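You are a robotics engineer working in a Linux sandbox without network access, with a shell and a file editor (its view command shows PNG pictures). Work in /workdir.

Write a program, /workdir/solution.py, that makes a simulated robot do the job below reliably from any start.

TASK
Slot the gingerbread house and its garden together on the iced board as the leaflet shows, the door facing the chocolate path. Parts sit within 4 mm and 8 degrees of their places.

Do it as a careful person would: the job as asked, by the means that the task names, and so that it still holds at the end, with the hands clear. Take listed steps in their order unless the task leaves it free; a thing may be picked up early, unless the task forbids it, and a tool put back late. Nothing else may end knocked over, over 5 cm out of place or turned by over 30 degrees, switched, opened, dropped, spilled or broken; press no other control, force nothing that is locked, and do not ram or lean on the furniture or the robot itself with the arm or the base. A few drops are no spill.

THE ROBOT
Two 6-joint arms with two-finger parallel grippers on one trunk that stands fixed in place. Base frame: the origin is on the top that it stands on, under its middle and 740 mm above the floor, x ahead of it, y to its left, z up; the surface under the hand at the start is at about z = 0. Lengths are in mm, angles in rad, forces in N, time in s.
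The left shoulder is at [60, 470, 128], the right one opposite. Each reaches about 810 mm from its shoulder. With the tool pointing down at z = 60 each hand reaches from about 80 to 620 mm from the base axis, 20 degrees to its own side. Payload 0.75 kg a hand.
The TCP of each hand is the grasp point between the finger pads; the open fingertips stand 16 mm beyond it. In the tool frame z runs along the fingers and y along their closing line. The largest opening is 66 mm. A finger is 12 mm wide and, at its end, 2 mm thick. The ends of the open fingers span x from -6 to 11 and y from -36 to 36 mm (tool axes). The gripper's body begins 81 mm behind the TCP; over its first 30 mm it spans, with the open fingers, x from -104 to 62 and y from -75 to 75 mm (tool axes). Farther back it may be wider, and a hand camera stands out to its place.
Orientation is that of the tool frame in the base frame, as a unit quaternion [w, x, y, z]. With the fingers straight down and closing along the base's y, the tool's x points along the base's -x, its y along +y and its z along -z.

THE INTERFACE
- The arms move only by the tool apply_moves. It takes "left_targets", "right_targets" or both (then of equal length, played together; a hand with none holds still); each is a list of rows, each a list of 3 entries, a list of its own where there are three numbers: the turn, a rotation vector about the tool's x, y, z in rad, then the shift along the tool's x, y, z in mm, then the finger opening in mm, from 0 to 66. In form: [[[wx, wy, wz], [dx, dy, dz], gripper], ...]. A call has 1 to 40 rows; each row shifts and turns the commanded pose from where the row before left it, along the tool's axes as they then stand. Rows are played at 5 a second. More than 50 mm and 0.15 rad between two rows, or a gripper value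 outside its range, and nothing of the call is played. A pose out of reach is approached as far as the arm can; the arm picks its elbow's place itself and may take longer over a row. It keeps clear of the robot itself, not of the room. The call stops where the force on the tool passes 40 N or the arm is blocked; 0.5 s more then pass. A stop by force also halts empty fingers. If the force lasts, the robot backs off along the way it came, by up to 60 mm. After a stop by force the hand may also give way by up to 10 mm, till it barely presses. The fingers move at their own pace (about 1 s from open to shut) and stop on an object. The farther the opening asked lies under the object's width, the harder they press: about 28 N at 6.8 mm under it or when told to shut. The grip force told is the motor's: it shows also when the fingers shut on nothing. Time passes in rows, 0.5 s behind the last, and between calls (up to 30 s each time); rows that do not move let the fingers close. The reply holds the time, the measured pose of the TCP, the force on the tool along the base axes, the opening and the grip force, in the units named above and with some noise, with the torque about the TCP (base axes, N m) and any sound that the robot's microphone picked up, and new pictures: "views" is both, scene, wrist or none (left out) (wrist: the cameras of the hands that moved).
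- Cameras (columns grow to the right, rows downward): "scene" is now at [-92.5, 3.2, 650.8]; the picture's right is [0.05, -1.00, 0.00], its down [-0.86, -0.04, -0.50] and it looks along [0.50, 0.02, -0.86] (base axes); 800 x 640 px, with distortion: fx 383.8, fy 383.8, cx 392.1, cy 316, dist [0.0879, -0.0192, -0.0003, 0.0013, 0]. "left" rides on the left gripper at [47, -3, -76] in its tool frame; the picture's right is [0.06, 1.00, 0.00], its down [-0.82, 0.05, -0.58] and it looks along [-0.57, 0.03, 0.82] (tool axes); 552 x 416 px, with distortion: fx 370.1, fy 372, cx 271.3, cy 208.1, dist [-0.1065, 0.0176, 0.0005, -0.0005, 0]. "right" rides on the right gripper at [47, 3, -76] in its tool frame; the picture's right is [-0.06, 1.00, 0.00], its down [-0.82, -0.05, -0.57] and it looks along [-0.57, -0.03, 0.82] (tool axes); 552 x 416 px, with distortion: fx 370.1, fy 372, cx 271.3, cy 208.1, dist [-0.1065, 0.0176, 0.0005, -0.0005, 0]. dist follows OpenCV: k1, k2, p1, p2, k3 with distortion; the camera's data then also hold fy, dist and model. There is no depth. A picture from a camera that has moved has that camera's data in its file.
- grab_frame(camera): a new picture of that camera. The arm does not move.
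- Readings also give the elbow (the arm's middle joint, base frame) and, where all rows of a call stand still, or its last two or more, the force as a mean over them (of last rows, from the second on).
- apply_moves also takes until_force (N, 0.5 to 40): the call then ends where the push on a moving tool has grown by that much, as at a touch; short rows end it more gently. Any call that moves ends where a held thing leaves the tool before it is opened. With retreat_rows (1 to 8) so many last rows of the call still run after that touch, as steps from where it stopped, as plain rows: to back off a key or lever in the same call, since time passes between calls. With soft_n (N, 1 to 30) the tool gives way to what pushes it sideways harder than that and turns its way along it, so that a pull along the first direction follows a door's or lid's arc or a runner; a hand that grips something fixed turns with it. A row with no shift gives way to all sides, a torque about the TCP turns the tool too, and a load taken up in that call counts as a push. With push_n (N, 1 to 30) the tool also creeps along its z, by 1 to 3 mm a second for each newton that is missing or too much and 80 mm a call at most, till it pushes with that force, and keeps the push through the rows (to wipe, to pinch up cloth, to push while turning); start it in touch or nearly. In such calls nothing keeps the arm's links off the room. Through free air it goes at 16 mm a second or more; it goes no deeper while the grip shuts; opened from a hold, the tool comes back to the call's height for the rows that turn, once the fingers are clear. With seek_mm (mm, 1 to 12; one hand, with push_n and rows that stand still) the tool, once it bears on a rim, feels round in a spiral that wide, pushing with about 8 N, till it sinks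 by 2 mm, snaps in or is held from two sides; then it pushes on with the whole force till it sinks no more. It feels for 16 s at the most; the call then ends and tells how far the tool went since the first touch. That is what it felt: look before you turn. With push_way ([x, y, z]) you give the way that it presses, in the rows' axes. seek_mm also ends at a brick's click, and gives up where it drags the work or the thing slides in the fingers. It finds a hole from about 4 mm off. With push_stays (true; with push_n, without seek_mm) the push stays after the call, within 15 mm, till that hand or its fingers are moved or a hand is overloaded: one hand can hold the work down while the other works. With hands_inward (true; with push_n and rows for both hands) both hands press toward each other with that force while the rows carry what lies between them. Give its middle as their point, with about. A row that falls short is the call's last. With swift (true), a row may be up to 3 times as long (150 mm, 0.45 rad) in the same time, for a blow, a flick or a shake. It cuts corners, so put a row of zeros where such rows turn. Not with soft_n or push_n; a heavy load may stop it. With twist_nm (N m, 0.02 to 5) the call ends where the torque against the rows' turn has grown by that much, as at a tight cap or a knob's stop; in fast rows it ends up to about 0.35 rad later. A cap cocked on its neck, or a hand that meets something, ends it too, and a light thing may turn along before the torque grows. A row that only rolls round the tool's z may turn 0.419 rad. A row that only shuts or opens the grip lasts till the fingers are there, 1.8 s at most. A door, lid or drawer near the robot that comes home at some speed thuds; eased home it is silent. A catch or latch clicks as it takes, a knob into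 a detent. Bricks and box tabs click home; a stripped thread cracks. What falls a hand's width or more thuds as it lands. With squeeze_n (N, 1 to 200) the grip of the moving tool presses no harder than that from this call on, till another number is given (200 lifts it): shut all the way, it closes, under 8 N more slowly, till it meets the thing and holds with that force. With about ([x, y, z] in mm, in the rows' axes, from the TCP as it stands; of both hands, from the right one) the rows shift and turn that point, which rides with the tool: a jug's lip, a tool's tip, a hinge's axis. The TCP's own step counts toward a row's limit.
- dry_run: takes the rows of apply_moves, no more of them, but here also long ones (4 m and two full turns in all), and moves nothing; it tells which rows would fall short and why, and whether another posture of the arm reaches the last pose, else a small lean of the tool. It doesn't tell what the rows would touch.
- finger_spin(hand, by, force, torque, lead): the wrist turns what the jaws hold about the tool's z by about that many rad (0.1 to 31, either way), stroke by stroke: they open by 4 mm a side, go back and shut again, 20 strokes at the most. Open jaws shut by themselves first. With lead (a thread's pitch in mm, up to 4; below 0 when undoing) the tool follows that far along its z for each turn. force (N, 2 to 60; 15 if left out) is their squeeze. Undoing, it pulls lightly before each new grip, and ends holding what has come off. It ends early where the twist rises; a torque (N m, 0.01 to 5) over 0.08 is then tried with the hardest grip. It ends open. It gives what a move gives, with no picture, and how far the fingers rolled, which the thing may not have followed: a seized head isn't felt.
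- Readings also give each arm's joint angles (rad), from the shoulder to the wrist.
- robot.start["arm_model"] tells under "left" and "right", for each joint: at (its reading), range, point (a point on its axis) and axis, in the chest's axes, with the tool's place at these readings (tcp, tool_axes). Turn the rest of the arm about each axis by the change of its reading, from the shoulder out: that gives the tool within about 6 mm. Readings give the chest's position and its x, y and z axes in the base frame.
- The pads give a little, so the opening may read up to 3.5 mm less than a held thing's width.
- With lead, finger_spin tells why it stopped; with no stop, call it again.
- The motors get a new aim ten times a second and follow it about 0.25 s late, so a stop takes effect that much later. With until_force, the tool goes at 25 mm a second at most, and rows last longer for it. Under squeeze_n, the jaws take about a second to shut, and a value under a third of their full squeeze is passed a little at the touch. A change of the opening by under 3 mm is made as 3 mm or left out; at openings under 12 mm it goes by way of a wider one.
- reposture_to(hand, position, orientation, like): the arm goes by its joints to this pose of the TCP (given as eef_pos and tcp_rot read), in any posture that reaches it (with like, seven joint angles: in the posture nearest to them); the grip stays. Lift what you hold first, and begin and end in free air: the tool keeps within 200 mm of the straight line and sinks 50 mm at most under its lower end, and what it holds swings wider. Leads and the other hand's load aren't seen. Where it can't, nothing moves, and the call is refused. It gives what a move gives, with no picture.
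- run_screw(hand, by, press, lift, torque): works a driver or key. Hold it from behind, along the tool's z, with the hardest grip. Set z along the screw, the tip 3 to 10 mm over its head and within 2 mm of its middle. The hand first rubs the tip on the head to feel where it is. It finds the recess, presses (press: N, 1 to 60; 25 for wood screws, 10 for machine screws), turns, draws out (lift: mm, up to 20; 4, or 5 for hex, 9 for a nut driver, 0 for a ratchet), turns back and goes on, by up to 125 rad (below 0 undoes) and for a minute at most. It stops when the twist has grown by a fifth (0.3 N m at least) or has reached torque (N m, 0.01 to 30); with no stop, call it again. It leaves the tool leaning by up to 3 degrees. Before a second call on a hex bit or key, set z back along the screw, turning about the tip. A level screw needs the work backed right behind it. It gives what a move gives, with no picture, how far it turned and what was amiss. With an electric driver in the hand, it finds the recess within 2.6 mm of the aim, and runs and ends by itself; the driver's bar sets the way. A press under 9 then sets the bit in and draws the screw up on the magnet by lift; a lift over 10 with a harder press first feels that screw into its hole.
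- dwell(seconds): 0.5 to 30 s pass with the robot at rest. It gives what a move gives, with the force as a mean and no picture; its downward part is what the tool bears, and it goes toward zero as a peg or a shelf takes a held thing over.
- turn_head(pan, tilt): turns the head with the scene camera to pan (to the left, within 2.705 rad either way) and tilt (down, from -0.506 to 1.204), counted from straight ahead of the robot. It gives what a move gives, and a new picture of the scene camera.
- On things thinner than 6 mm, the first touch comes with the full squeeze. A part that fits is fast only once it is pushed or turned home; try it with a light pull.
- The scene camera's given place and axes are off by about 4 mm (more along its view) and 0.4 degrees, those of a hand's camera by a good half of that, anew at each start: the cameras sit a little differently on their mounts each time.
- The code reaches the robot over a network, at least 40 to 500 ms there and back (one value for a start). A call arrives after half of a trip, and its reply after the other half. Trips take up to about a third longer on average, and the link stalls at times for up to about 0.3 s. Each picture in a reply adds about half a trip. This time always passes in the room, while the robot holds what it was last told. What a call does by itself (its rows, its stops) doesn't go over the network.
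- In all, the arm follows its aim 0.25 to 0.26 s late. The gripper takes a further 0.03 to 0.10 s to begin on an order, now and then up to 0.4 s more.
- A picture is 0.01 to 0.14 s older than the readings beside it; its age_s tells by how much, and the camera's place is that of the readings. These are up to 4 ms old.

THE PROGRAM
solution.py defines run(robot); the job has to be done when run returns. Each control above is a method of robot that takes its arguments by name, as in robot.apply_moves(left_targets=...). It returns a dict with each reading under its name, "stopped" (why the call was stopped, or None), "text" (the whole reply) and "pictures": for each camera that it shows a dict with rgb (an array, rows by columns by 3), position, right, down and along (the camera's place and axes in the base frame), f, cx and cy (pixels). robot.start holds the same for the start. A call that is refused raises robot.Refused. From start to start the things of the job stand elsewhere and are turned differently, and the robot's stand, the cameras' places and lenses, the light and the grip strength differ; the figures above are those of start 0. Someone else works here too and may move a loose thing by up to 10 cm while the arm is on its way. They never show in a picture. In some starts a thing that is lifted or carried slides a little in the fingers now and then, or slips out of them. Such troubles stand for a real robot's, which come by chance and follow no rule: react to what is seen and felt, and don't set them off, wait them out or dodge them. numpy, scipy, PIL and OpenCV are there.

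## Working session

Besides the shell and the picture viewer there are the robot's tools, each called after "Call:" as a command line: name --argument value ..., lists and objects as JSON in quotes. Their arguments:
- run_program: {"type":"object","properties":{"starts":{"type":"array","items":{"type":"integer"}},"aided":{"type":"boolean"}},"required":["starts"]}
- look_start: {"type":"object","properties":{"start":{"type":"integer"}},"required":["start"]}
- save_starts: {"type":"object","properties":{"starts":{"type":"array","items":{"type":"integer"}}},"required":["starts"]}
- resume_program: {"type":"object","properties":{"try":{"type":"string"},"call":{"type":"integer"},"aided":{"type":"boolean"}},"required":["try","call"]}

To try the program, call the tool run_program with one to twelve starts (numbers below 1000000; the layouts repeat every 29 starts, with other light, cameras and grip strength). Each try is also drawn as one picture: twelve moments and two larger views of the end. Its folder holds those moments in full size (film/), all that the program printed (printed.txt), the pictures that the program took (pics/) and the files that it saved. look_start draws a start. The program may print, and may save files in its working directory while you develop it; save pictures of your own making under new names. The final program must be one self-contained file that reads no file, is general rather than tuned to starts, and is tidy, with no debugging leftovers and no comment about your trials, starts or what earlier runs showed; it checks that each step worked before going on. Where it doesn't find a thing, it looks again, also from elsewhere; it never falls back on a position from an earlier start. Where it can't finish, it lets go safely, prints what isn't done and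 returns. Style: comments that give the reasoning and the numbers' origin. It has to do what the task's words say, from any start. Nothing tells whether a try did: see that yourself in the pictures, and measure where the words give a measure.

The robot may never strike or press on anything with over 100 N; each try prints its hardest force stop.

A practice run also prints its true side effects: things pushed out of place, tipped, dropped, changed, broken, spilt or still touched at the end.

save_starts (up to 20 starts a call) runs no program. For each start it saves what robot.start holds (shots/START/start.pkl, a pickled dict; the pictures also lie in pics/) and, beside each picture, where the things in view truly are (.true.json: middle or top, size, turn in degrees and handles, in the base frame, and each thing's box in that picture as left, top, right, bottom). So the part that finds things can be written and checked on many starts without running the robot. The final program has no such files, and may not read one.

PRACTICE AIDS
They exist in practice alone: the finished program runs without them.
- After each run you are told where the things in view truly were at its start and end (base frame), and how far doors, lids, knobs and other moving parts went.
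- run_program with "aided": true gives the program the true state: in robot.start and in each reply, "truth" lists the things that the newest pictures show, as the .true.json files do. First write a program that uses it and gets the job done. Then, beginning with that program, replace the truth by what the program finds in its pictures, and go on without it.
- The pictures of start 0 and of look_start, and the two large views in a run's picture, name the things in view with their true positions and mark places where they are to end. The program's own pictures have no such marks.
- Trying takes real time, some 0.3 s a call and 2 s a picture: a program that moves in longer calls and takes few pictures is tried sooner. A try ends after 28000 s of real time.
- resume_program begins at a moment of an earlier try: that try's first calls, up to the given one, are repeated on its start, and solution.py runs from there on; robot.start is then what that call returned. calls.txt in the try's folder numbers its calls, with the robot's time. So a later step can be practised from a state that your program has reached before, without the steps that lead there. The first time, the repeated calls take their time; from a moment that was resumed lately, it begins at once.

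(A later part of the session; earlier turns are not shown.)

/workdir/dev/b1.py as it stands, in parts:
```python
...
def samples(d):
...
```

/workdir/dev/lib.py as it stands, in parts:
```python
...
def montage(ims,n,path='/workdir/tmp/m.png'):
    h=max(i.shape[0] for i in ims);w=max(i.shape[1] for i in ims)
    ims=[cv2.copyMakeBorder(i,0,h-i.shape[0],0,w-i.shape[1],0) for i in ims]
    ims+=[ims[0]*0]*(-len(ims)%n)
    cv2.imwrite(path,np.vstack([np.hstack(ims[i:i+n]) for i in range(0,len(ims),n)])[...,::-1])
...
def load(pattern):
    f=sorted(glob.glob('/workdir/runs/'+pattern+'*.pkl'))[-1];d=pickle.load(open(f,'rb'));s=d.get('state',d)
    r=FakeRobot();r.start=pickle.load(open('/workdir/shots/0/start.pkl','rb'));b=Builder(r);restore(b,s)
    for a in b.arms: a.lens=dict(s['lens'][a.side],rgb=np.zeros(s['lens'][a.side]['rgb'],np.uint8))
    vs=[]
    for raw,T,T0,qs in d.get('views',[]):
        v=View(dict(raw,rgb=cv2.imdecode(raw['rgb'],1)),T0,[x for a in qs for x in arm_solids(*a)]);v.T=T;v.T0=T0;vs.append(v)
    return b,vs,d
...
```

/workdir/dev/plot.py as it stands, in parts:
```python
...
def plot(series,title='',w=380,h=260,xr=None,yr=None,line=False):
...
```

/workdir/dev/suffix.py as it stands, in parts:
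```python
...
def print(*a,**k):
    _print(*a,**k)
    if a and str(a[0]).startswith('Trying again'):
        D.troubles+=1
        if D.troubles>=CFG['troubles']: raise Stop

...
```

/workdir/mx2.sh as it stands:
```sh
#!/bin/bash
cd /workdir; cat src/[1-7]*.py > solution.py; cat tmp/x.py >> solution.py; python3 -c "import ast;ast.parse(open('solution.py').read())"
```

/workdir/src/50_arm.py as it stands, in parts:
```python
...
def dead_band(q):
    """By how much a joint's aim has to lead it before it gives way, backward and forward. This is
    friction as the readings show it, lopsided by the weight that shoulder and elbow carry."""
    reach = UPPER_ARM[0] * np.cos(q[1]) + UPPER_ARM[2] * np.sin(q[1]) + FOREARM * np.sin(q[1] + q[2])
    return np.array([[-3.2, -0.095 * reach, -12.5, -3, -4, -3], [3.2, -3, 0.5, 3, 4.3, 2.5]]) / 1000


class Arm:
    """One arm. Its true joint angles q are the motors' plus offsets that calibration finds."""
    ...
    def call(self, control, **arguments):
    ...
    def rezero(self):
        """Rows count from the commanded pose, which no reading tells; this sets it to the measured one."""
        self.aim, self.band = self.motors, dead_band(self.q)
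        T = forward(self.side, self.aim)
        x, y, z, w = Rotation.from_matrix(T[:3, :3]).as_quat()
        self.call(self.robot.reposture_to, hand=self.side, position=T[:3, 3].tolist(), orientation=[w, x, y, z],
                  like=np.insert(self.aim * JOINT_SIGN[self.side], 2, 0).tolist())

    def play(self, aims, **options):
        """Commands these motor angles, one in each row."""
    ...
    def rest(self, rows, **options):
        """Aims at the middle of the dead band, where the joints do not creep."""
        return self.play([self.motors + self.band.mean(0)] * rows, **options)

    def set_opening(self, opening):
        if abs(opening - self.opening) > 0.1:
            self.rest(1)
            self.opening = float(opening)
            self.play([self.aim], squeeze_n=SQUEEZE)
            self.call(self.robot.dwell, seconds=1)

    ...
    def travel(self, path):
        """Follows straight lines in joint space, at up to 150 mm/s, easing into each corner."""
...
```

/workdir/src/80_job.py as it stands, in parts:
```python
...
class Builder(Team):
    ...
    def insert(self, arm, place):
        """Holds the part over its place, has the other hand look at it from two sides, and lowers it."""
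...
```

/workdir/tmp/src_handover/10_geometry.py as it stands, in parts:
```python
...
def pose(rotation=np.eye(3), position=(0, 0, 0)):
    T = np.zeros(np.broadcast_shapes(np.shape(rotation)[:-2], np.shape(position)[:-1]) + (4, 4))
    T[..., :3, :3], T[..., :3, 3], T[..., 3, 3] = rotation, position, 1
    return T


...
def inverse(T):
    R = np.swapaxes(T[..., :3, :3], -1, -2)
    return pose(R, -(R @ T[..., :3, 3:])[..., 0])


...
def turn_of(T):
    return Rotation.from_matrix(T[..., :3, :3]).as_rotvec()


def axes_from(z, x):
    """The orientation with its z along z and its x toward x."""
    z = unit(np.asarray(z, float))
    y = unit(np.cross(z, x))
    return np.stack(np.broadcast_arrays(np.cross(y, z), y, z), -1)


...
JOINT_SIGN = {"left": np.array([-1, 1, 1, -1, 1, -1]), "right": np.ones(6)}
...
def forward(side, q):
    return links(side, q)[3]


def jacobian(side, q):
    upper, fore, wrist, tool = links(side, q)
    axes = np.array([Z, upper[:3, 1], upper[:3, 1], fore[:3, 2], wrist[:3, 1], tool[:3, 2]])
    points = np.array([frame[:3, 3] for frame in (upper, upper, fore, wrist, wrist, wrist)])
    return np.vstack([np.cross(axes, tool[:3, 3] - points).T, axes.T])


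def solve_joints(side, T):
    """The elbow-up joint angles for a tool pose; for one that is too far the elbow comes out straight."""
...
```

View /workdir/tmp/m.png

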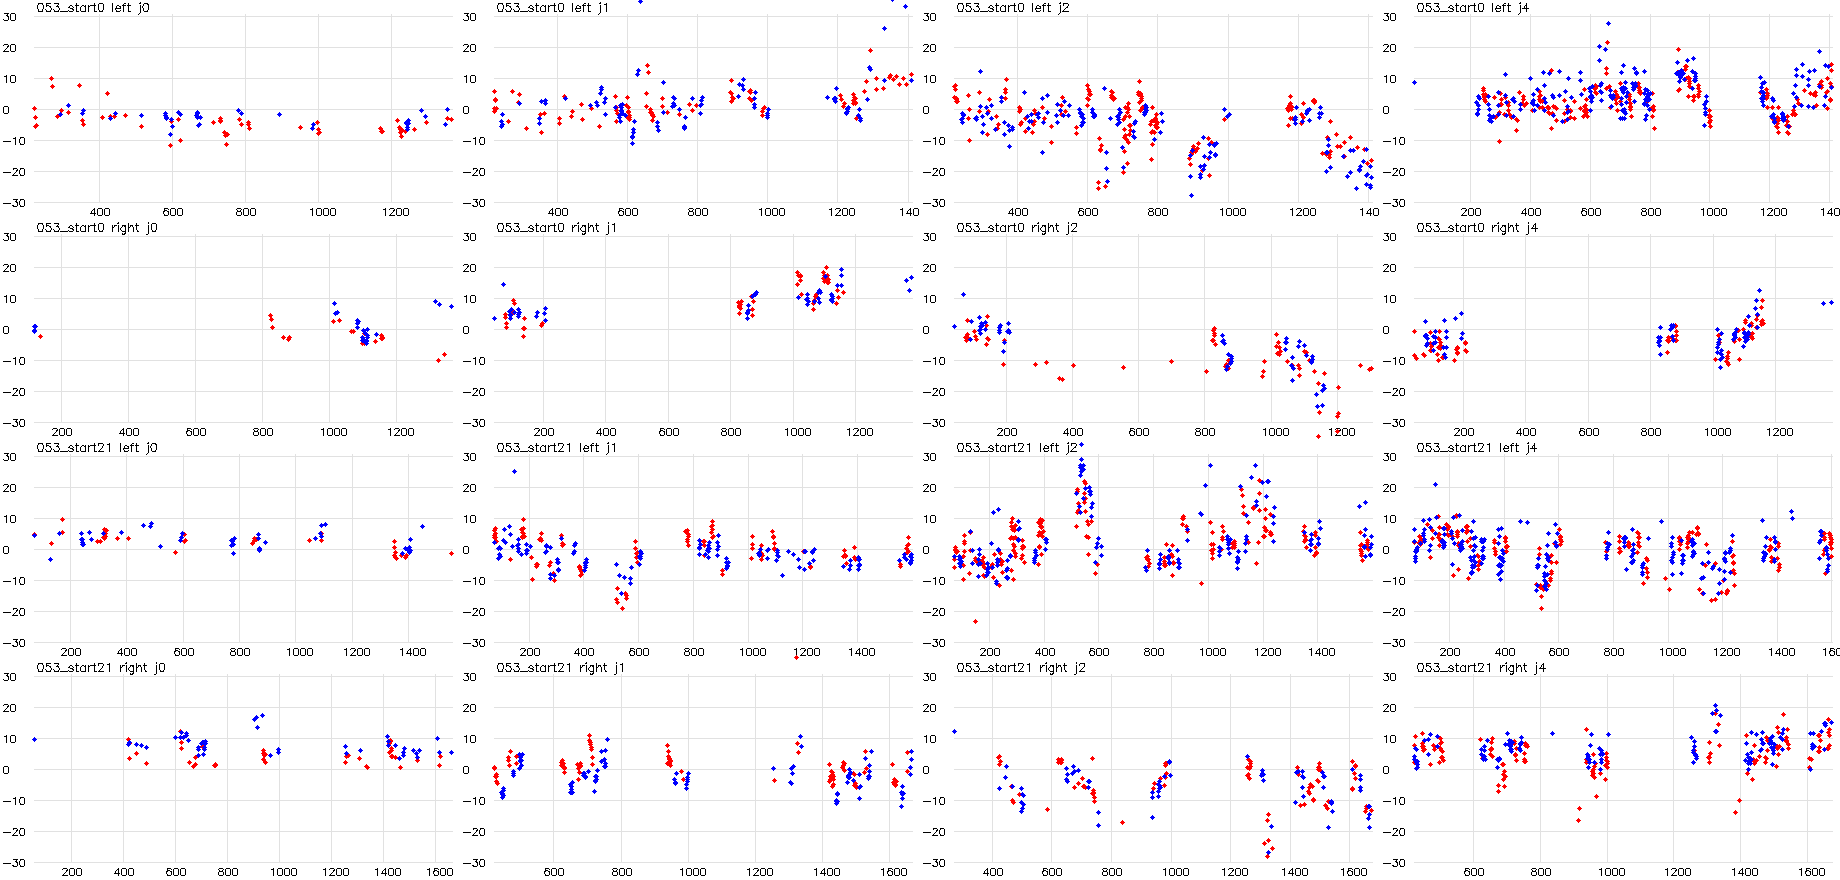

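```bash
cd /workdir && cat > dev/b4.py <<'EOF'
from b1 import *
np.set_printoptions(precision=1)
for run in sys.argv[1:]:
    S=samples(sorted(glob.glob('runs/'+run+'*'))[-1])
    for side in ('left','right'):
        rows=[];ys=[];ns=[];js=[]
        for s,q,dq,lead,_,G,n in S:
            if s!=side: continue
            J=jacobian(side,q);p=forward(side,q)[:3,3]-[300,0,100]
            A=np.eye(6);A[:3,3:]=np.cross(np.eye(3),p).T
            K=np.linalg.solve(J,A)*np.repeat([1000,1],3)
            B=dead_band(q)
            for j in range(6):
                if abs(dq[j])>.004 and abs(dq[j])<.03: rows.append(K[j]);ys.append(1000*(lead[j]-B[int(dq[j]>0),j]));ns.append(n);js.append(j)
        rows,ys,ns,js=map(np.array,(rows,ys,ns,js))
        def fitw(A,y):
            r=least_squares(lambda x:A@x-y,np.zeros(A.shape[1]),loss='soft_l1',f_scale=3);return r.x,r.fun
        rms=lambda e:[round(float(np.sqrt(np.mean(e[js==j]**2))),1) for j in range(6)]
        print(run,side,len(ys),'raw',rms(ys))
        x,e=fitw(rows,ys);print('  const',x,rms(e))
        t=ns[:,None]/ns.max();x,e=fitw(np.c_[rows*(1-t),rows*t],ys);print('  linear',x[:6],x[6:],rms(e))
        for a in range(0,ns.max(),300):
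            k=(ns>=a)&(ns<a+300)
            if k.sum()>60: x,e=fitw(rows[k],ys[k]);print('    ',a,k.sum(),x,'%.1f'%e.std())
EOF
./py dev/b4.py 053_start0 053_start21
```

```text
053_start0 left 1249 raw [5.2, 6.9, 9.8, 5.4, 6.3, 9.3]
  const [-0.6 -1.5  0.3  0.9  0.5  3.1] [3.4, 5.5, 5.3, 5.4, 4.4, 3.4]
  linear [ 0.6  0.6  0.4  3.  -4.   2. ] [-1.2 -2.8  0.2  0.3  1.9  2.6] [2.8, 5.0, 4.8, 5.0, 4.3, 3.5]
     0 100 [ 1.1  0.7 -1.7  5.4 -2.2  4.3] 4.2
     300 295 [ 0.2 -0.9  0.6  0.4 -2.6  3.8] 4.0
     600 385 [-0.9 -1.5  0.9  0.8  1.   1.9] 4.5
     900 196 [-2.  -2.   0.7  0.8  1.8  1.1] 3.2
     1200 273 [-0.  -2.5 -0.1  0.1 -0.1  3.4] 4.5
053_start0 right 607 raw [4.0, 10.6, 11.1, 10.2, 5.5, 10.1]
  const [ 2.2  2.2 -0.7  2.7 -2.7 -2.2] [2.2, 4.2, 6.9, 5.7, 4.1, 6.7]
  linear [ 0.5  0.8 -0.9  4.3 -1.1  0.9] [ 3.2  3.4 -0.6  1.5 -3.6 -3. ] [1.8, 2.9, 3.5, 5.1, 3.5, 6.2]
     0 140 [ 0.4  0.8 -1.4  2.1  0.3 -0.7] 3.5
     600 99 [ 2.5  2.1 -0.6  2.8 -0.4 -3.5] 2.9
     900 289 [ 2.7  2.5 -1.3  0.5 -2.7 -2.9] 3.9
053_start21 left 1363 raw [3.9, 6.8, 8.1, 9.3, 5.7, 9.6]
  const [ 0.1  0.6  1.1 -2.2 -0.9 -3.8] [2.3, 5.3, 5.3, 7.4, 5.0, 5.8]
  linear [ 0.3  1.   1.6 -3.   1.5 -1.9] [-0.4 -0.2  0.6 -1.3 -3.6 -6.8] [2.1, 5.3, 5.4, 6.7, 5.0, 5.6]
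     0 337 [ 0.1  0.3  1.8 -3.6  2.7 -1.5] 5.0
     300 297 [ 0.   1.2  1.2 -2.8  0.8 -2.1] 5.4
     600 198 [ 0.4 -0.2  1.6 -4.3 -0.9 -2.5] 2.8
     900 264 [-0.2  0.7  0.7 -1.  -2.4 -6.9] 5.6
     1200 177 [-0.2  0.6  0.3  2.9 -4.7 -6.9] 3.9
     1500 90 [-0.6 -1.1  1.5 -4.2  0.6 -8.6] 5.0
053_start21 right 1088 raw [7.1, 4.7, 8.7, 10.2, 7.6, 13.4]
  const [-0.8  1.4  1.8 -1.  -1.5 -2.7] [2.3, 3.6, 4.4, 6.7, 4.3, 4.4]
  linear [-2.1  0.9 -0.9 -3.9 -1.9  0.8] [-0.3  1.6  3.1  0.6  0.8 -5.6] [2.3, 3.5, 3.7, 6.4, 3.6, 4.2]
     300 136 [-1.8  1.7  0.9 -2.4 -0.2 -0.9] 3.7
     600 273 [-1.3  1.2  0.6 -1.9 -1.9 -0.9] 3.9
     900 161 [-1.   1.2  1.3 -0.7  0.3 -3.5] 5.0
     1200 306 [-1.   1.3  2.1 -0.9  2.2 -4.3] 3.7
     1500 194 [-0.6  2.1  3.2  0.5  0.1 -5.5] 3.2
```

```bash
cd /workdir && cat > tmp/x.py <<'EOF'

def run(robot):
    np.set_printoptions(precision=1,suppress=True,linewidth=200)
    both=[];arm=Arm(robot,'left',both);both.append(arm);rng=np.random.default_rng(0)
    arm.rezero()
    T=pose(axes_from((0,-.2,-1),(0,1.,0)),(270,100,290));q=solve_joints('left',T)
    arm.travel([arm.q,q])
    def probe(tag):
        ms=[]
        for s in (1,-1):
            arm.play([q+s*.05*np.array([1,1,-1,1,1,1])*k for k in (.5,1,1,.5,0,0)]);ms.append(arm.motors)
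        m=np.mean(ms,0)-dead_band(q).mean(0);D=forward('left',m)@inverse(T)
        print('%-10s'%tag,forward('left',m)[:3,3]-T[:3,3],1000*turn_of(D),'joints',1000*(m-q))
    probe('start');probe('again')
    for k in range(3):
        for i in range(12):
            arm.travel([arm.q,q+rng.uniform(-1,1,6)*[.2,.05,.05,.8,.3,1.2]-[0,.1,.1,0,0,0],q])
        probe('travel')
    for k in range(3):
        for i in range(40): arm.play([q+rng.uniform(-1,1,6)*.01])
        probe('nudges')
    for k in range(2):
        for i in range(5): arm.set_opening(20+10*(i%2)+k)
        probe('opening')
    for k in range(2):
        for i in range(5): arm.play([q+rng.uniform(-1,1,6)*.01]);robot.grab_frame(camera='left');robot.turn_head(pan=.02*i,tilt=1)
        probe('frames')
    for k in range(5):
        arm.play([q+rng.uniform(-1,1,6)*.02]);arm.rezero();probe('rezero')
    for k in range(5):
        arm.play([q+rng.uniform(-1,1,6)*.02]);arm.motors=arm.motors+dead_band(arm.q).mean(0);arm.rezero();probe('rezero mid')
EOF
./mx2.sh
```

```text
(no output)
```

Call:
run_program --starts '[0]' --aided true

```text
start 0: the program ran to its end; ended at 453 s after 282 calls; force stops 0; side effects: none; picture: runs/055_start0/film.png
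truly, at the start (base frame, mm): iced house board middle [325.0, 35.0, 13.0], turned -90.0 degrees; gingerbread side wall middle [299.0, 388.0, 54.0], turned -80.0 degrees; door gable middle [348.0, 396.0, 67.0], turned -80.0 degrees; gingerbread roof panel middle [265.0, -364.0, 32.0], turned 7.0 degrees; biscuit tree middle [418.0, 286.0, 56.0], turned -80.0 degrees; biscuit fence middle [399.0, -218.0, 33.0], turned -83.0 degrees; lollipop middle [267.0, -155.0, 5.0], turned 137.0 degrees; gingerbread side wall middle [250.0, 379.0, 54.0], turned -80.0 degrees; window gable middle [398.0, 405.0, 67.0], turned -80.0 degrees; gingerbread roof panel middle [384.0, -349.0, 32.0], turned 7.0 degrees; biscuit tree middle [369.0, 278.0, 56.0], turned -80.0 degrees; biscuit fence middle [349.0, -224.0, 33.0], turned -83.0 degrees; lollipop middle [390.0, -118.0, 31.0], turned 138.0 degrees; gingerbread chimney middle [295.0, -227.0, 41.0], turned -94.0 degrees; gingerbread man middle [319.0, 269.0, 54.0], turned -80.0 degrees; biscuit snowman middle [270.0, 261.0, 54.0], turned -80.0 degrees
truly, at the end (base frame, mm): iced house board middle [325.0, 35.0, 13.0], turned -90.0 degrees; gingerbread side wall middle [299.0, 388.0, 54.0], turned -80.0 degrees; door gable middle [348.0, 396.0, 67.0], turned -80.0 degrees; gingerbread roof panel middle [265.0, -364.0, 32.0], turned 7.0 degrees; biscuit tree middle [418.0, 286.0, 56.0], turned -80.0 degrees; biscuit fence middle [399.0, -218.0, 33.0], turned -83.0 degrees; lollipop middle [267.0, -155.0, 5.0], turned 137.0 degrees; gingerbread side wall middle [250.0, 379.0, 54.0], turned -80.0 degrees; window gable middle [398.0, 405.0, 67.0], turned -80.0 degrees; gingerbread roof panel middle [384.0, -349.0, 32.0], turned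 7.0 degrees; biscuit tree middle [369.0, 278.0, 56.0], turned -80.0 degrees; biscuit fence middle [349.0, -224.0, 33.0], turned -83.0 degrees; lollipop middle [390.0, -118.0, 31.0], turned 138.0 degrees; gingerbread chimney middle [295.0, -227.0, 41.0], turned -94.0 degrees; gingerbread man middle [319.0, 269.0, 54.0], turned -80.0 degrees; biscuit snowman middle [270.0, 261.0, 54.0], turned -80.0 degrees
start      [  1.5  -2.7 -21.3] [45.1 27.5  0.9] joints [-0.9 35.4 19.4  1.2 -2.1 -1.4]
again      [  1.8  -3.  -21.3] [43.8 28.  -0.4] joints [-0.2 36.1 18.5 -0.1 -2.6  0.4]
travel     [  2.9  -2.5 -22.4] [45.7 26.3 -0.1] joints [ 1.6 36.7 21.1  2.1 -4.9  2.6]
travel     [  2.7  -2.7 -22.5] [45.5 27.5  0.1] joints [ 1.4 37.2 20.9  1.1 -4.8  2. ]
travel     [  1.8  -2.2 -22.8] [46.8 28.4  1.7] joints [ 0.2 34.5 25.4  1.3 -5.3 -0.6]
nudges     [  1.5  -2.3 -22.8] [44.2 28.5  2.1] joints [ 0.1 32.8 28.2 -0.  -8.6 -1.1]
nudges     [  1.7  -2.  -22.9] [44.3 26.1  0.3] joints [  0.1  31.3  30.3   1.8 -10.2   1.2]
nudges     [  2.   -1.4 -22.4] [45.1 26.4 -1.7] joints [ 1.4 31.3 28.9  1.5 -7.5  4.3]
opening    [  1.5  -2.  -22.6] [47.  26.3  0.7] joints [-0.9 33.  26.9  3.2 -6.2 -0.4]
opening    [  1.5  -1.5 -22.3] [43.6 28.2  0.5] joints [ 1.3 30.2 30.1 -0.4 -8.3  1.6]
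frames     [  1.7  -1.3 -22.8] [46.6 28.1  0.5] joints [ 1.1 31.5 29.8  1.3 -6.8  1.6]
frames     [  1.4  -1.8 -23. ] [46.5 25.3 -2.5] joints [-1.1 31.1 30.9  3.4 -8.9  3. ]
rezero     [  2.3  -3.7 -21.5] [44.4 28.6  0.1] joints [ 0.  39.7 14.2 -0.3 -1.2 -0. ]
rezero     [  2.5  -3.1 -20.3] [45.4 27.7 -0.2] joints [ 0.7 39.5 10.4  0.8  3.3  0.7]
rezero     [  2.3  -3.5 -22.1] [46.6 30.   0.5] joints [ 0.4 40.9 14.3 -0.3  0.2 -0.2]
rezero     [  2.2  -3.2 -21.1] [44.5 27.9 -0.3] joints [ 0.3 38.1 15.1  0.2 -0.6  0.7]
rezero     [  2.   -2.8 -21.8] [47.2 29.7  0.9] joints [ 0.2 38.5 16.7  0.3  0.5 -0.6]
rezero mid [  2.4  -2.9 -21.1] [46.  30.5 -3.1] joints [ 1.9 40.1 12.3 -1.8  3.3  4.4]
rezero mid [  2.1  -3.7 -21.3] [46.1 27.5 -0.5] joints [-1.2 40.2 12.8  1.6  0.6 -0.4]
rezero mid [  2.4  -3.  -21.5] [46.2 25.7 -1.4] joints [-0.4 38.1 16.3  3.  -1.5  1.8]
rezero mid [  2.1  -3.1 -21.1] [42.2 28.3 -3.2] joints [ 1.2 36.6 17.3 -1.8 -2.7  4.4]
rezero mid [  2.5  -3.3 -21.5] [46.7 29.2  1. ] joints [ 0.7 40.7 12.5  0.4  1.8 -0.5]
```

```bash
cd /workdir && cat > tmp/x.py <<'EOF'

import pickle
def run(robot):
    both=[];arm=Arm(robot,'left',both);both.append(arm);rng=np.random.default_rng(0);L=[]
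    arm.rezero()
    def cmd(a):
        arm.aim=a;T=forward('left',a);x,y,z,w=Rotation.from_matrix(T[:3,:3]).as_quat()
        return arm.call(robot.reposture_to,hand='left',position=T[:3,3].tolist(),orientation=[w,x,y,z],like=np.insert(a*JOINT_SIGN['left'],2,0).tolist())
    def log(tag,r):
        L.append(dict(tag=tag,aim=arm.aim.copy(),m=arm.motors.copy(),w=np.r_[r['left_ft_force'],r['left_moment']],t=r['t']))
    for k,(p,z) in enumerate([((228,-65,230),(0.1,-.35,-1)),((300,200,230),(0,0,-1))]):
        T=pose(axes_from(z,(0,1.,0)),p);q=solve_joints('left',T)
        arm.travel([arm.q,q]);log((k,'travel'),arm.rest(3));base=arm.aim.copy()
        half=(arm.band[1]-arm.band[0])/2
        for i in range(40):
            a=arm.motors+arm.band.mean(0)+rng.uniform(-1,1,6)*(half+.012);r=cmd(a);log((k,'rand'),r)
        print(r['text'][:900],L[-1]['t']-L[-2]['t'])
        for j in range(6):
            for s in list(np.arange(0,16,3))+list(np.arange(15,-16,-3))+list(np.arange(-15,1,3)):
                a=base.copy();a[j]+=s/1000*(2.2 if j==1 else 1);log((k,'j%d'%j),cmd(a))
    pickle.dump(L,open('log.pkl','wb'))
EOF
./mx2.sh
```

```text
(no output)
```

Call:
run_program --starts '[0]' --aided true

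```text
start 0: the program ran to its end; ended at 321 s after 361 calls; force stops 0; side effects: none; picture: runs/056_start0/film.png
truly, at the start (base frame, mm): iced house board middle [325.0, 35.0, 13.0], turned -90.0 degrees; gingerbread side wall middle [299.0, 388.0, 54.0], turned -80.0 degrees; door gable middle [348.0, 396.0, 67.0], turned -80.0 degrees; gingerbread roof panel middle [265.0, -364.0, 32.0], turned 7.0 degrees; biscuit tree middle [418.0, 286.0, 56.0], turned -80.0 degrees; biscuit fence middle [399.0, -218.0, 33.0], turned -83.0 degrees; lollipop middle [267.0, -155.0, 5.0], turned 137.0 degrees; gingerbread side wall middle [250.0, 379.0, 54.0], turned -80.0 degrees; window gable middle [398.0, 405.0, 67.0], turned -80.0 degrees; gingerbread roof panel middle [384.0, -349.0, 32.0], turned 7.0 degrees; biscuit tree middle [369.0, 278.0, 56.0], turned -80.0 degrees; biscuit fence middle [349.0, -224.0, 33.0], turned -83.0 degrees; lollipop middle [390.0, -118.0, 31.0], turned 138.0 degrees; gingerbread chimney middle [295.0, -227.0, 41.0], turned -94.0 degrees; gingerbread man middle [319.0, 269.0, 54.0], turned -80.0 degrees; biscuit snowman middle [270.0, 261.0, 54.0], turned -80.0 degrees
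truly, at the end (base frame, mm): iced house board middle [325.0, 35.0, 13.0], turned -90.0 degrees; gingerbread side wall middle [299.0, 388.0, 54.0], turned -80.0 degrees; door gable middle [348.0, 396.0, 67.0], turned -80.0 degrees; gingerbread roof panel middle [265.0, -364.0, 32.0], turned 7.0 degrees; biscuit tree middle [418.0, 286.0, 56.0], turned -80.0 degrees; biscuit fence middle [399.0, -218.0, 33.0], turned -83.0 degrees; lollipop middle [267.0, -155.0, 5.0], turned 137.0 degrees; gingerbread side wall middle [250.0, 379.0, 54.0], turned -80.0 degrees; window gable middle [398.0, 405.0, 67.0], turned -80.0 degrees; gingerbread roof panel middle [384.0, -349.0, 32.0], turned 7.0 degrees; biscuit tree middle [369.0, 278.0, 56.0], turned -80.0 degrees; biscuit fence middle [349.0, -224.0, 33.0], turned -83.0 degrees; lollipop middle [390.0, -118.0, 31.0], turned 138.0 degrees; gingerbread chimney middle [295.0, -227.0, 41.0], turned -94.0 degrees; gingerbread man middle [319.0, 269.0, 54.0], turned -80.0 degrees; biscuit snowman middle [270.0, 261.0, 54.0], turned -80.0 degrees
t: 42.0
left_eef_pos: [256.9, -42.2, 176.5]
left_tcp_rot: [0.083, 0.694, 0.715, -0.031]
left_ft_force: [-4.2, 10.6, -4.9]
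left_moment: [0.04, 0.09, 0.02]
left_finger_gap: 66.0
left_finger_force: 0.0
left_joint angles: [1.21, 0.581, 0.0, 0.897, -0.016, 1.485, -0.333]
left_elbow: [136.0, 269.0, 346.3]
right_eef_pos: [413.1, -412.9, 270.5]
right_tcp_rot: [-0.006, -0.001, 1.0, -0.003]
right_ft_force: [-0.4, 0.6, -0.1]
right_moment: [0.01, -0.02, -0.01]
right_finger_gap: 66.0
right_finger_force: 0.1
right_joint angles: [0.162, 0.012, 0.0, 1.414, -0.003, 1.728, 0.159]
right_elbow: [123.0, -460.0, 427.1]
chest position: [-0.1, 0.0, 128.0]
chest axes: [[1.0, 0.0, 0.0], [0.0, 1.0, 0.0], [0.0, 0.0, 1.0]]
head pan, tilt: [0.047, 1.044] 0.8999999999999986
t: 201.8
left_eef_pos: [311.1, 224.1, 218.0]
left_tcp_rot: [-0.022, 0.667, 0.744, 0.008]
left_ft_force: [3.4, -2.2, 6.4]
left_moment: [0.25, 0.12, 0.04]
left_finger_gap: 66.0
left_finger_force: 0.0
left_joint angles: [0.784, 0.003, 0.0, 1.602, -0.016, 1.583, -0.681]
left_elbow: [103.0, 427.0, 428.0]
right_eef_pos: [413.0, -412.9, 270.6]
right_tcp_rot: [-0.006, 0.0, 1.0, -0.003]
right_ft_force: [-0.3, 0.2, 0.0]
right_moment: [-0.01, -0.03, -0.01]
right_finger_gap: 66.0
right_finger_force: 0.1
right_joint angles: [0.162, 0.012, 0.0, 1.414, -0.003, 1.728, 0.161]
right_elbow: [123.0, -460.0, 427.1]
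chest position: [-0.1, 0.0, 128.0]
chest axes: [[1.0, 0.0, 0.0], [0.0, 1.0, 0.0], [0.0, 0.0, 1.0]]
head pan, tilt: [0.047, 1.044] 0.8000000000000114
```

```bash
cd /workdir && cat > dev/b2.py <<'EOF'
from lib import *
from plot import plot
L=pickle.load(open(sorted(glob.glob('runs/*/log.pkl'))[-1],'rb'))
ims=[]
for k in (0,1):
    A=[l for l in L if l['tag'][0]==k]
    R=[(a,b) for a,b in zip(A,A[1:]) if b['tag'][1]=='rand']
    for j in range(6):
        ims.append(plot([([1000*(b['aim']-a['m'])[j] for a,b in R],[1000*(b['m']-a['m'])[j] for a,b in R],(255,0,0))],'k%d j%d dq vs lead before'%(k,j),w=300,h=230))
    for j in range(6):
        S=[l for l in A if l['tag'][1]=='j%d'%j]
        ims.append(plot([([1000*(l['aim'][j]-S[0]['aim'][j]) for l in S],[1000*(l['m'][j]-S[0]['m'][j]) for l in S],(0,0,255))],'k%d j%d m vs aim'%(k,j),line=True,w=300,h=230))
montage(ims,6)
EOF
./py dev/b2.py
```

```text
(no output)
```

View /workdir/tmp/m.png

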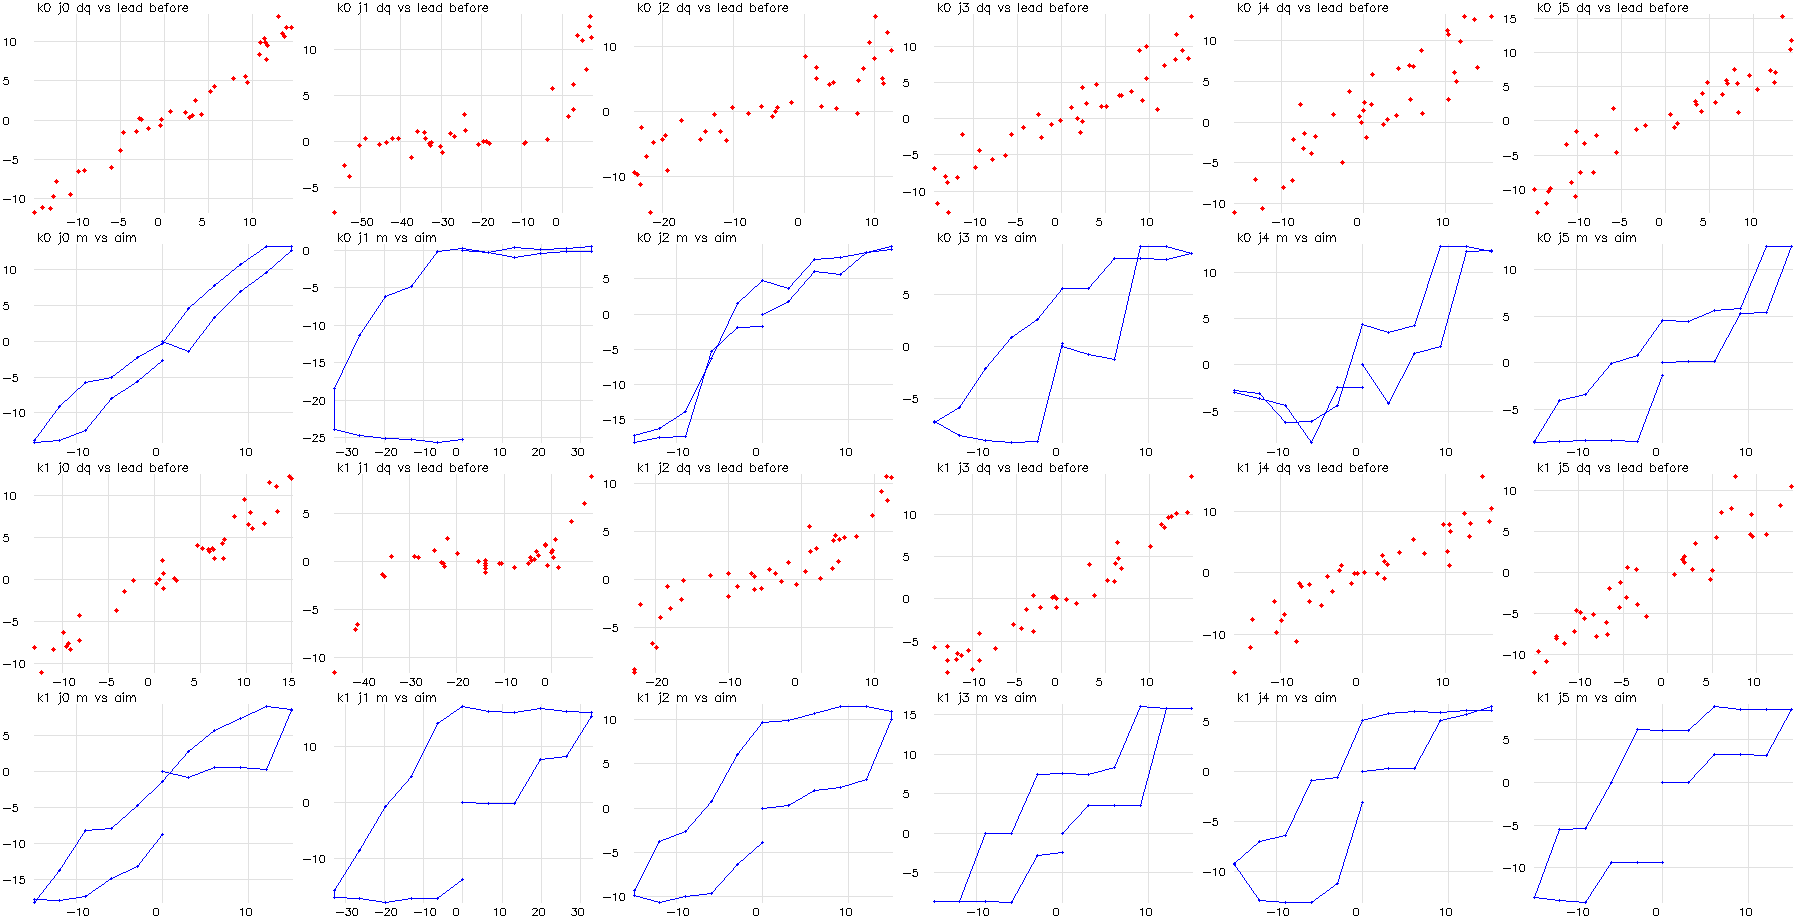

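```bash
cd /workdir && grep -v '^$' runs/053_start0/printed.txt | awk '$1>=212 && $1<=662' | grep -v '  pin wall True' | cut -c1-200
```

```text
 212  478  283s  overview
 212  478  284s  route wall left 1.4 [ 0.  0. 74.] w8 z[-0.3  0.  -1. ] b42  1s
 212  478  284s  route wall left 1.5 [ 0.  0. 74.] w8 z[-0.  0. -1.] b36  0s
 212  478  284s  TAKE left wall [ 0.  0. 74.] w8 z[-0.3  0.  -1. ] b42
 240  521  298s   shut left from 10.4/0 to 7.2/8
 248  528  302s  INSERT left wall [-45.  35.  14.]
 257  550  316s   measured 0.70/57 0.88/156 0.90/161 board 0.94/64 0.98/203 0.98/191 off goal [-0.7  0.1 26.8] [ 0.9  0.6 -0.9] miss 26.8 1.4 cams 0.6 0.4 0.2
 272  565  326s   measured 0.73/49 0.86/120 board 0.98/60 0.98/175 off goal [ 0.5 -0.1  4.9] [ 0.2 -4.6 -0.3] miss 5.5 4.6 cams 1.0 0.2
 278  572  331s   measured 0.70/37 0.89/114 board 0.98/60 0.99/174 off goal [0.3 0.2 4.7] [ 0.5 -4.6 -0.3] miss 5.4 4.7 cams 1.0 0.2
 289  590  342s   measured 0.71/57 0.77/150 0.90/189 board 0.97/57 0.97/184 0.98/73 off goal [ 2.5  1.2 20.7] [-1.3 -5.1  0.3] miss 20.8 5.3 cams 0.7 0.6 0.8
 294  595  344s   slide left 20 in 5, short 5.5, aside 1.5 f [-10.8, 11.0, 1.9]
 297  600  349s   measured 0.75/61 0.81/170 board 0.97/52 0.98/119 off goal [7.4 0.6 7.1] [ 0.2 -5.8  0.8] miss 10.3 5.8 cams 0.9 0.2
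 311  615  358s   measured 0.66/61 0.83/204 0.81/203 board 0.97/61 0.97/147 0.98/123 off goal [ 7.2 -0.1 22.2] [ 0.1 -5.9 -0. ] miss 23.4 5.9 cams 1.0 0.6 0.4
 320  624  363s   slide left 21 in 9, short 10.2, aside 1.0 f [8.2, -9.3, 0.5]
 323  627  367s   measured 0.72/61 0.85/195 board 0.98/56 0.98/106 off goal [ 1.2 -1.9 11.7] [-0.1  0.  -0. ] miss 11.9 0.2 cams 0.9 0.8
 333  640  376s   measured 0.72/61 0.82/204 0.78/155 board 0.98/60 0.98/141 0.99/82 off goal [ 2.1 -2.4 20.4] [-0.4 -0.2 -0.7] miss 20.7 0.8 cams 0.9 0.3 0.5
 348  656  385s   measured 0.63/46 0.88/127 board 0.96/51 0.97/65 off goal [2.8 0.1 7.1] [-0.3 -5.4 -0.2] miss 7.7 5.4 cams 0.7 0.4
 361  675  397s   measured 0.58/68 0.80/187 0.85/156 board 0.98/62 0.96/66 0.98/88 off goal [ 3.7 -0.9 22.7] [-0.2 -5.5 -1. ] miss 23.0 5.6 cams 0.9 0.6 0.4
 368  681  400s   slide left 22 in 7, short 10.8, aside 1.2 f [12.8, -12.5, 2.3]
 371  688  404s   measured 0.69/74 0.79/154 board 0.99/49 1.00/53 off goal [-0.3 -0.7 11.3] [-0.3  0.2  0.3] miss 11.3 0.5 cams 1.3 0.6
 383  706  414s   measured 0.66/72 0.85/170 0.92/181 board 0.99/51 0.97/185 1.00/77 off goal [ 2.3  0.5 21.6] [-0.3 -0.1 -0.6] miss 21.7 0.7 cams 0.5 0.4 0.3
 387  710  416s  RECOVER
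 390  718  420s   fitting board True [329.7  34.7] -89.9 0.99/338
 390  718  420s   fitting leaflet True [ 525.7 -207.9] -84.1 0.54/639
 390  718  421s   fitting rack True [352.7 396.1] -80.1 0.78/682
 390  718  421s   fitting tray True [ 354.4 -224.4] -83.1 0.73/1769
 395  732  430s   in hand True [2.  0.6 0.6] [-1.8  0.4  0.1]
 397  742  435s   fitting board True [329.7  34.7] -89.9 0.99/339
 397  742  435s   fitting leaflet True [ 525.7 -207.9] -84.1 0.54/639
 397  742  435s   fitting rack True [352.6 396.1] -80.1 0.78/686
 397  742  435s   fitting tray True [ 354.4 -224.4] -83.1 0.73/1769
 397  742  435s   overview
 397  742  436s  route wall left 1.1 [ 0.  0. 74.] w8 z[-0.3  0.  -1. ] b42  0s
 397  742  436s  INSERT left wall [-45.  35.  14.]
 403  762  446s   measured 0.67/60 0.88/145 0.90/150 board 0.99/42 0.98/204 0.97/193 off goal [ 2.7  2.1 28.6] [ 0.3  0.8 -0.9] miss 28.9 1.2 cams 0.7 0.5 0.1
 419  778  454s   measured 0.79/29 0.85/109 board 1.00/15 0.98/174 off goal [0.9 0.  5.4] [ 0.4 -4.7 -0.4] miss 5.7 4.7 cams 1.0 0.3
 426  794  466s   measured 0.69/22 0.86/111 board 0.99/16 0.97/104 off goal [2.2 0.5 5.8] [-1.  -5.6  0.4] miss 6.2 5.7 cams 0.8 0.4
 438  810  476s   measured 0.65/41 0.79/177 0.85/136 board 1.00/23 0.97/81 0.97/64 off goal [ 2.7  1.  20.3] [-2.4 -5.2  1. ] miss 20.5 5.8 cams 1.3 0.6 0.8
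 456  833  489s   measured 0.71/33 0.89/122 board 0.99/7 0.97/187 off goal [2.1 1.2 5.4] [-0.1 -4.8 -0.1] miss 5.9 4.8 cams 1.1 0.5
 468  849  498s   measured 0.73/39 0.79/167 0.85/131 board 0.95/22 0.97/80 0.97/57 off goal [ 3.  -0.1 20.3] [-1.1 -4.9 -0.3] miss 20.5 5.0 cams 1.8 0.4 0.7
 479  859  503s   slide left 20 in 11, short 10.2, aside 0.7 f [6.6, -10.6, 7.5]
 482  864  507s   measured 0.66/34 0.86/163 board 1.00/13 0.95/57 off goal [ 0.8 -1.6 11.8] [-0.2 -0.  -0.4] miss 11.9 0.5 cams 0.9 0.7
 493  878  516s   measured 0.66/36 0.86/163 0.86/132 board 0.99/18 0.97/91 0.97/48 off goal [ 1.  -2.4 20.4] [-0.3 -0.3 -1.6] miss 20.6 1.6 cams 1.4 0.2 0.8
 509  893  527s   measured 0.75/14 0.87/102 board 0.99/4 0.98/95 off goal [3.  0.8 5.2] [ 0.6 -5.3  0.1] miss 6.1 5.3 cams 1.2 0.5
 520  908  539s   measured 0.66/14 0.78/151 0.87/128 board 0.99/18 0.97/85 0.97/58 off goal [ 1.8 -1.1 22.6] [-1.  -5.5 -0.7] miss 22.7 5.6 cams 1.1 0.3 0.9
 527  914  544s   slide left 22 in 7, short 7.5, aside 1.8 f [13.2, -11.7, 3.2]
 530  922  552s   measured 0.70/11 0.85/115 board 1.00/6 0.98/180 off goal [0.9 1.2 8.7] [ 0.4 -0.9  0.1] miss 8.8 0.9 cams 0.8 0.7
 544  941  567s   measured 0.66/28 0.85/149 0.90/129 board 0.99/15 0.98/92 0.96/72 off goal [ 1.8  1.2 21.3] [-1.5 -1.1 -0.1] miss 21.4 1.9 cams 1.5 0.8 1.1
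 548  945  570s  RECOVER
 551  954  576s   fitting board True [329.8  34.7] -89.9 0.99/332
 551  954  576s   fitting leaflet True [ 525.7 -207.9] -84.1 0.54/639
 551  954  576s   fitting rack True [352.6 396.1] -80.1 0.77/653
 551  954  576s   fitting tray True [ 354.4 -224.4] -83.1 0.73/1769
 556  968  589s   in hand True [-0.9 -1.   0.6] [ 0.1 -0.4 -0.9]
 558  977  596s   fitting board True [329.8  34.7] -89.9 0.99/332
 558  977  596s   fitting leaflet True [ 525.7 -207.9] -84.1 0.54/639
 558  977  597s   fitting rack True [352.6 396.1] -80.1 0.77/653
 558  977  597s   fitting tray True [ 354.4 -224.4] -83.1 0.73/1769
 558  977  597s   overview
 558  977  597s  route wall left 0.6 [ 0.  0. 74.] w8 z[-0.3  0.  -1. ] b42  0s
 558  977  597s  INSERT left wall [-45.  35.  14.]
 564  997  612s   measured 0.76/20 0.88/127 0.89/131 board 0.99/45 0.98/204 0.97/191 off goal [ 0.9  0.2 28.1] [ 0.8 -0.1  0.4] miss 28.1 0.9 cams 0.6 0.3 0.2
 574 1008  620s   measured 0.59/26 0.85/92 board 0.85/24 0.98/175 off goal [-0.3  0.8  0.2] [ 0.3  0.4 -0.1] miss 0.8 0.5 cams 0.7 0.2
 577 1012  622s   open left from 7.2/8 to 25.2/0
 591 1024  628s   measured 0.94/47 0.85/146 board 0.97/77 0.98/178 off goal [ 0.4  0.  -0.4] [ 0.1 -0.   0. ] miss 0.5 0.1 cams 0.7 0.4
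 592 1026  629s  overview
 592 1026  629s  route wall left 1.7 [ 0.  0. 74.] w8 z[-0.  0. -1.] b36  0s
 592 1026  629s  TAKE left wall [ 0.  0. 74.] w8 z[-0.  0. -1.] b36
 613 1051  640s   shut left from 10.4/0 to 7.2/7
 621 1058  645s  INSERT left wall [45. 35. 14.]
 628 1084  666s   measured 0.64/62 0.95/192 0.85/203 board 0.99/25 0.97/144 0.97/124 off goal [ 2.1  1.9 27.6] [ 0.5  0.3 -0.5] miss 27.7 0.8 cams 1.4 0.5 0.5
 645 1101  681s   measured 0.54/52 0.83/142 board 0.93/35 0.99/94 off goal [0.2 1.1 3.6] [ 0.6 -3.1 -0.3] miss 4.2 3.2 cams 1.6 0.4
 649 1106  686s   measured 0.71/63 0.79/148 board 0.98/25 0.99/92 off goal [ 0.5  0.4 -0.2] [-1.5 -0.  -0.3] miss 1.7 1.5 cams 1.4 0.9
 652 1110  689s   open left from 7.2/8 to 25.2/0
 659 1116  691s   slide left 42 in 7, short 23.2, aside 1.3 f [-10.2, 15.9, -3.8]
 661 1118  694s   measured 0.81/58 0.84/151 board 0.99/59 0.98/93 off goal [ 0.6 -0.2 -0.2] [ 0.   0.  -0.3] miss 0.7 0.3 cams 1.8 0.9
 662 1120  695s  overview
 662 1120  696s  route window gable left 1.3 [ 0.  0. 98.] w8 z[ 0.4 -0.  -0.9] b36  1s
 662 1120  696s  TAKE left window gable [ 0.  0. 98.] w8 z[ 0.4 -0.  -0.9] b36
```

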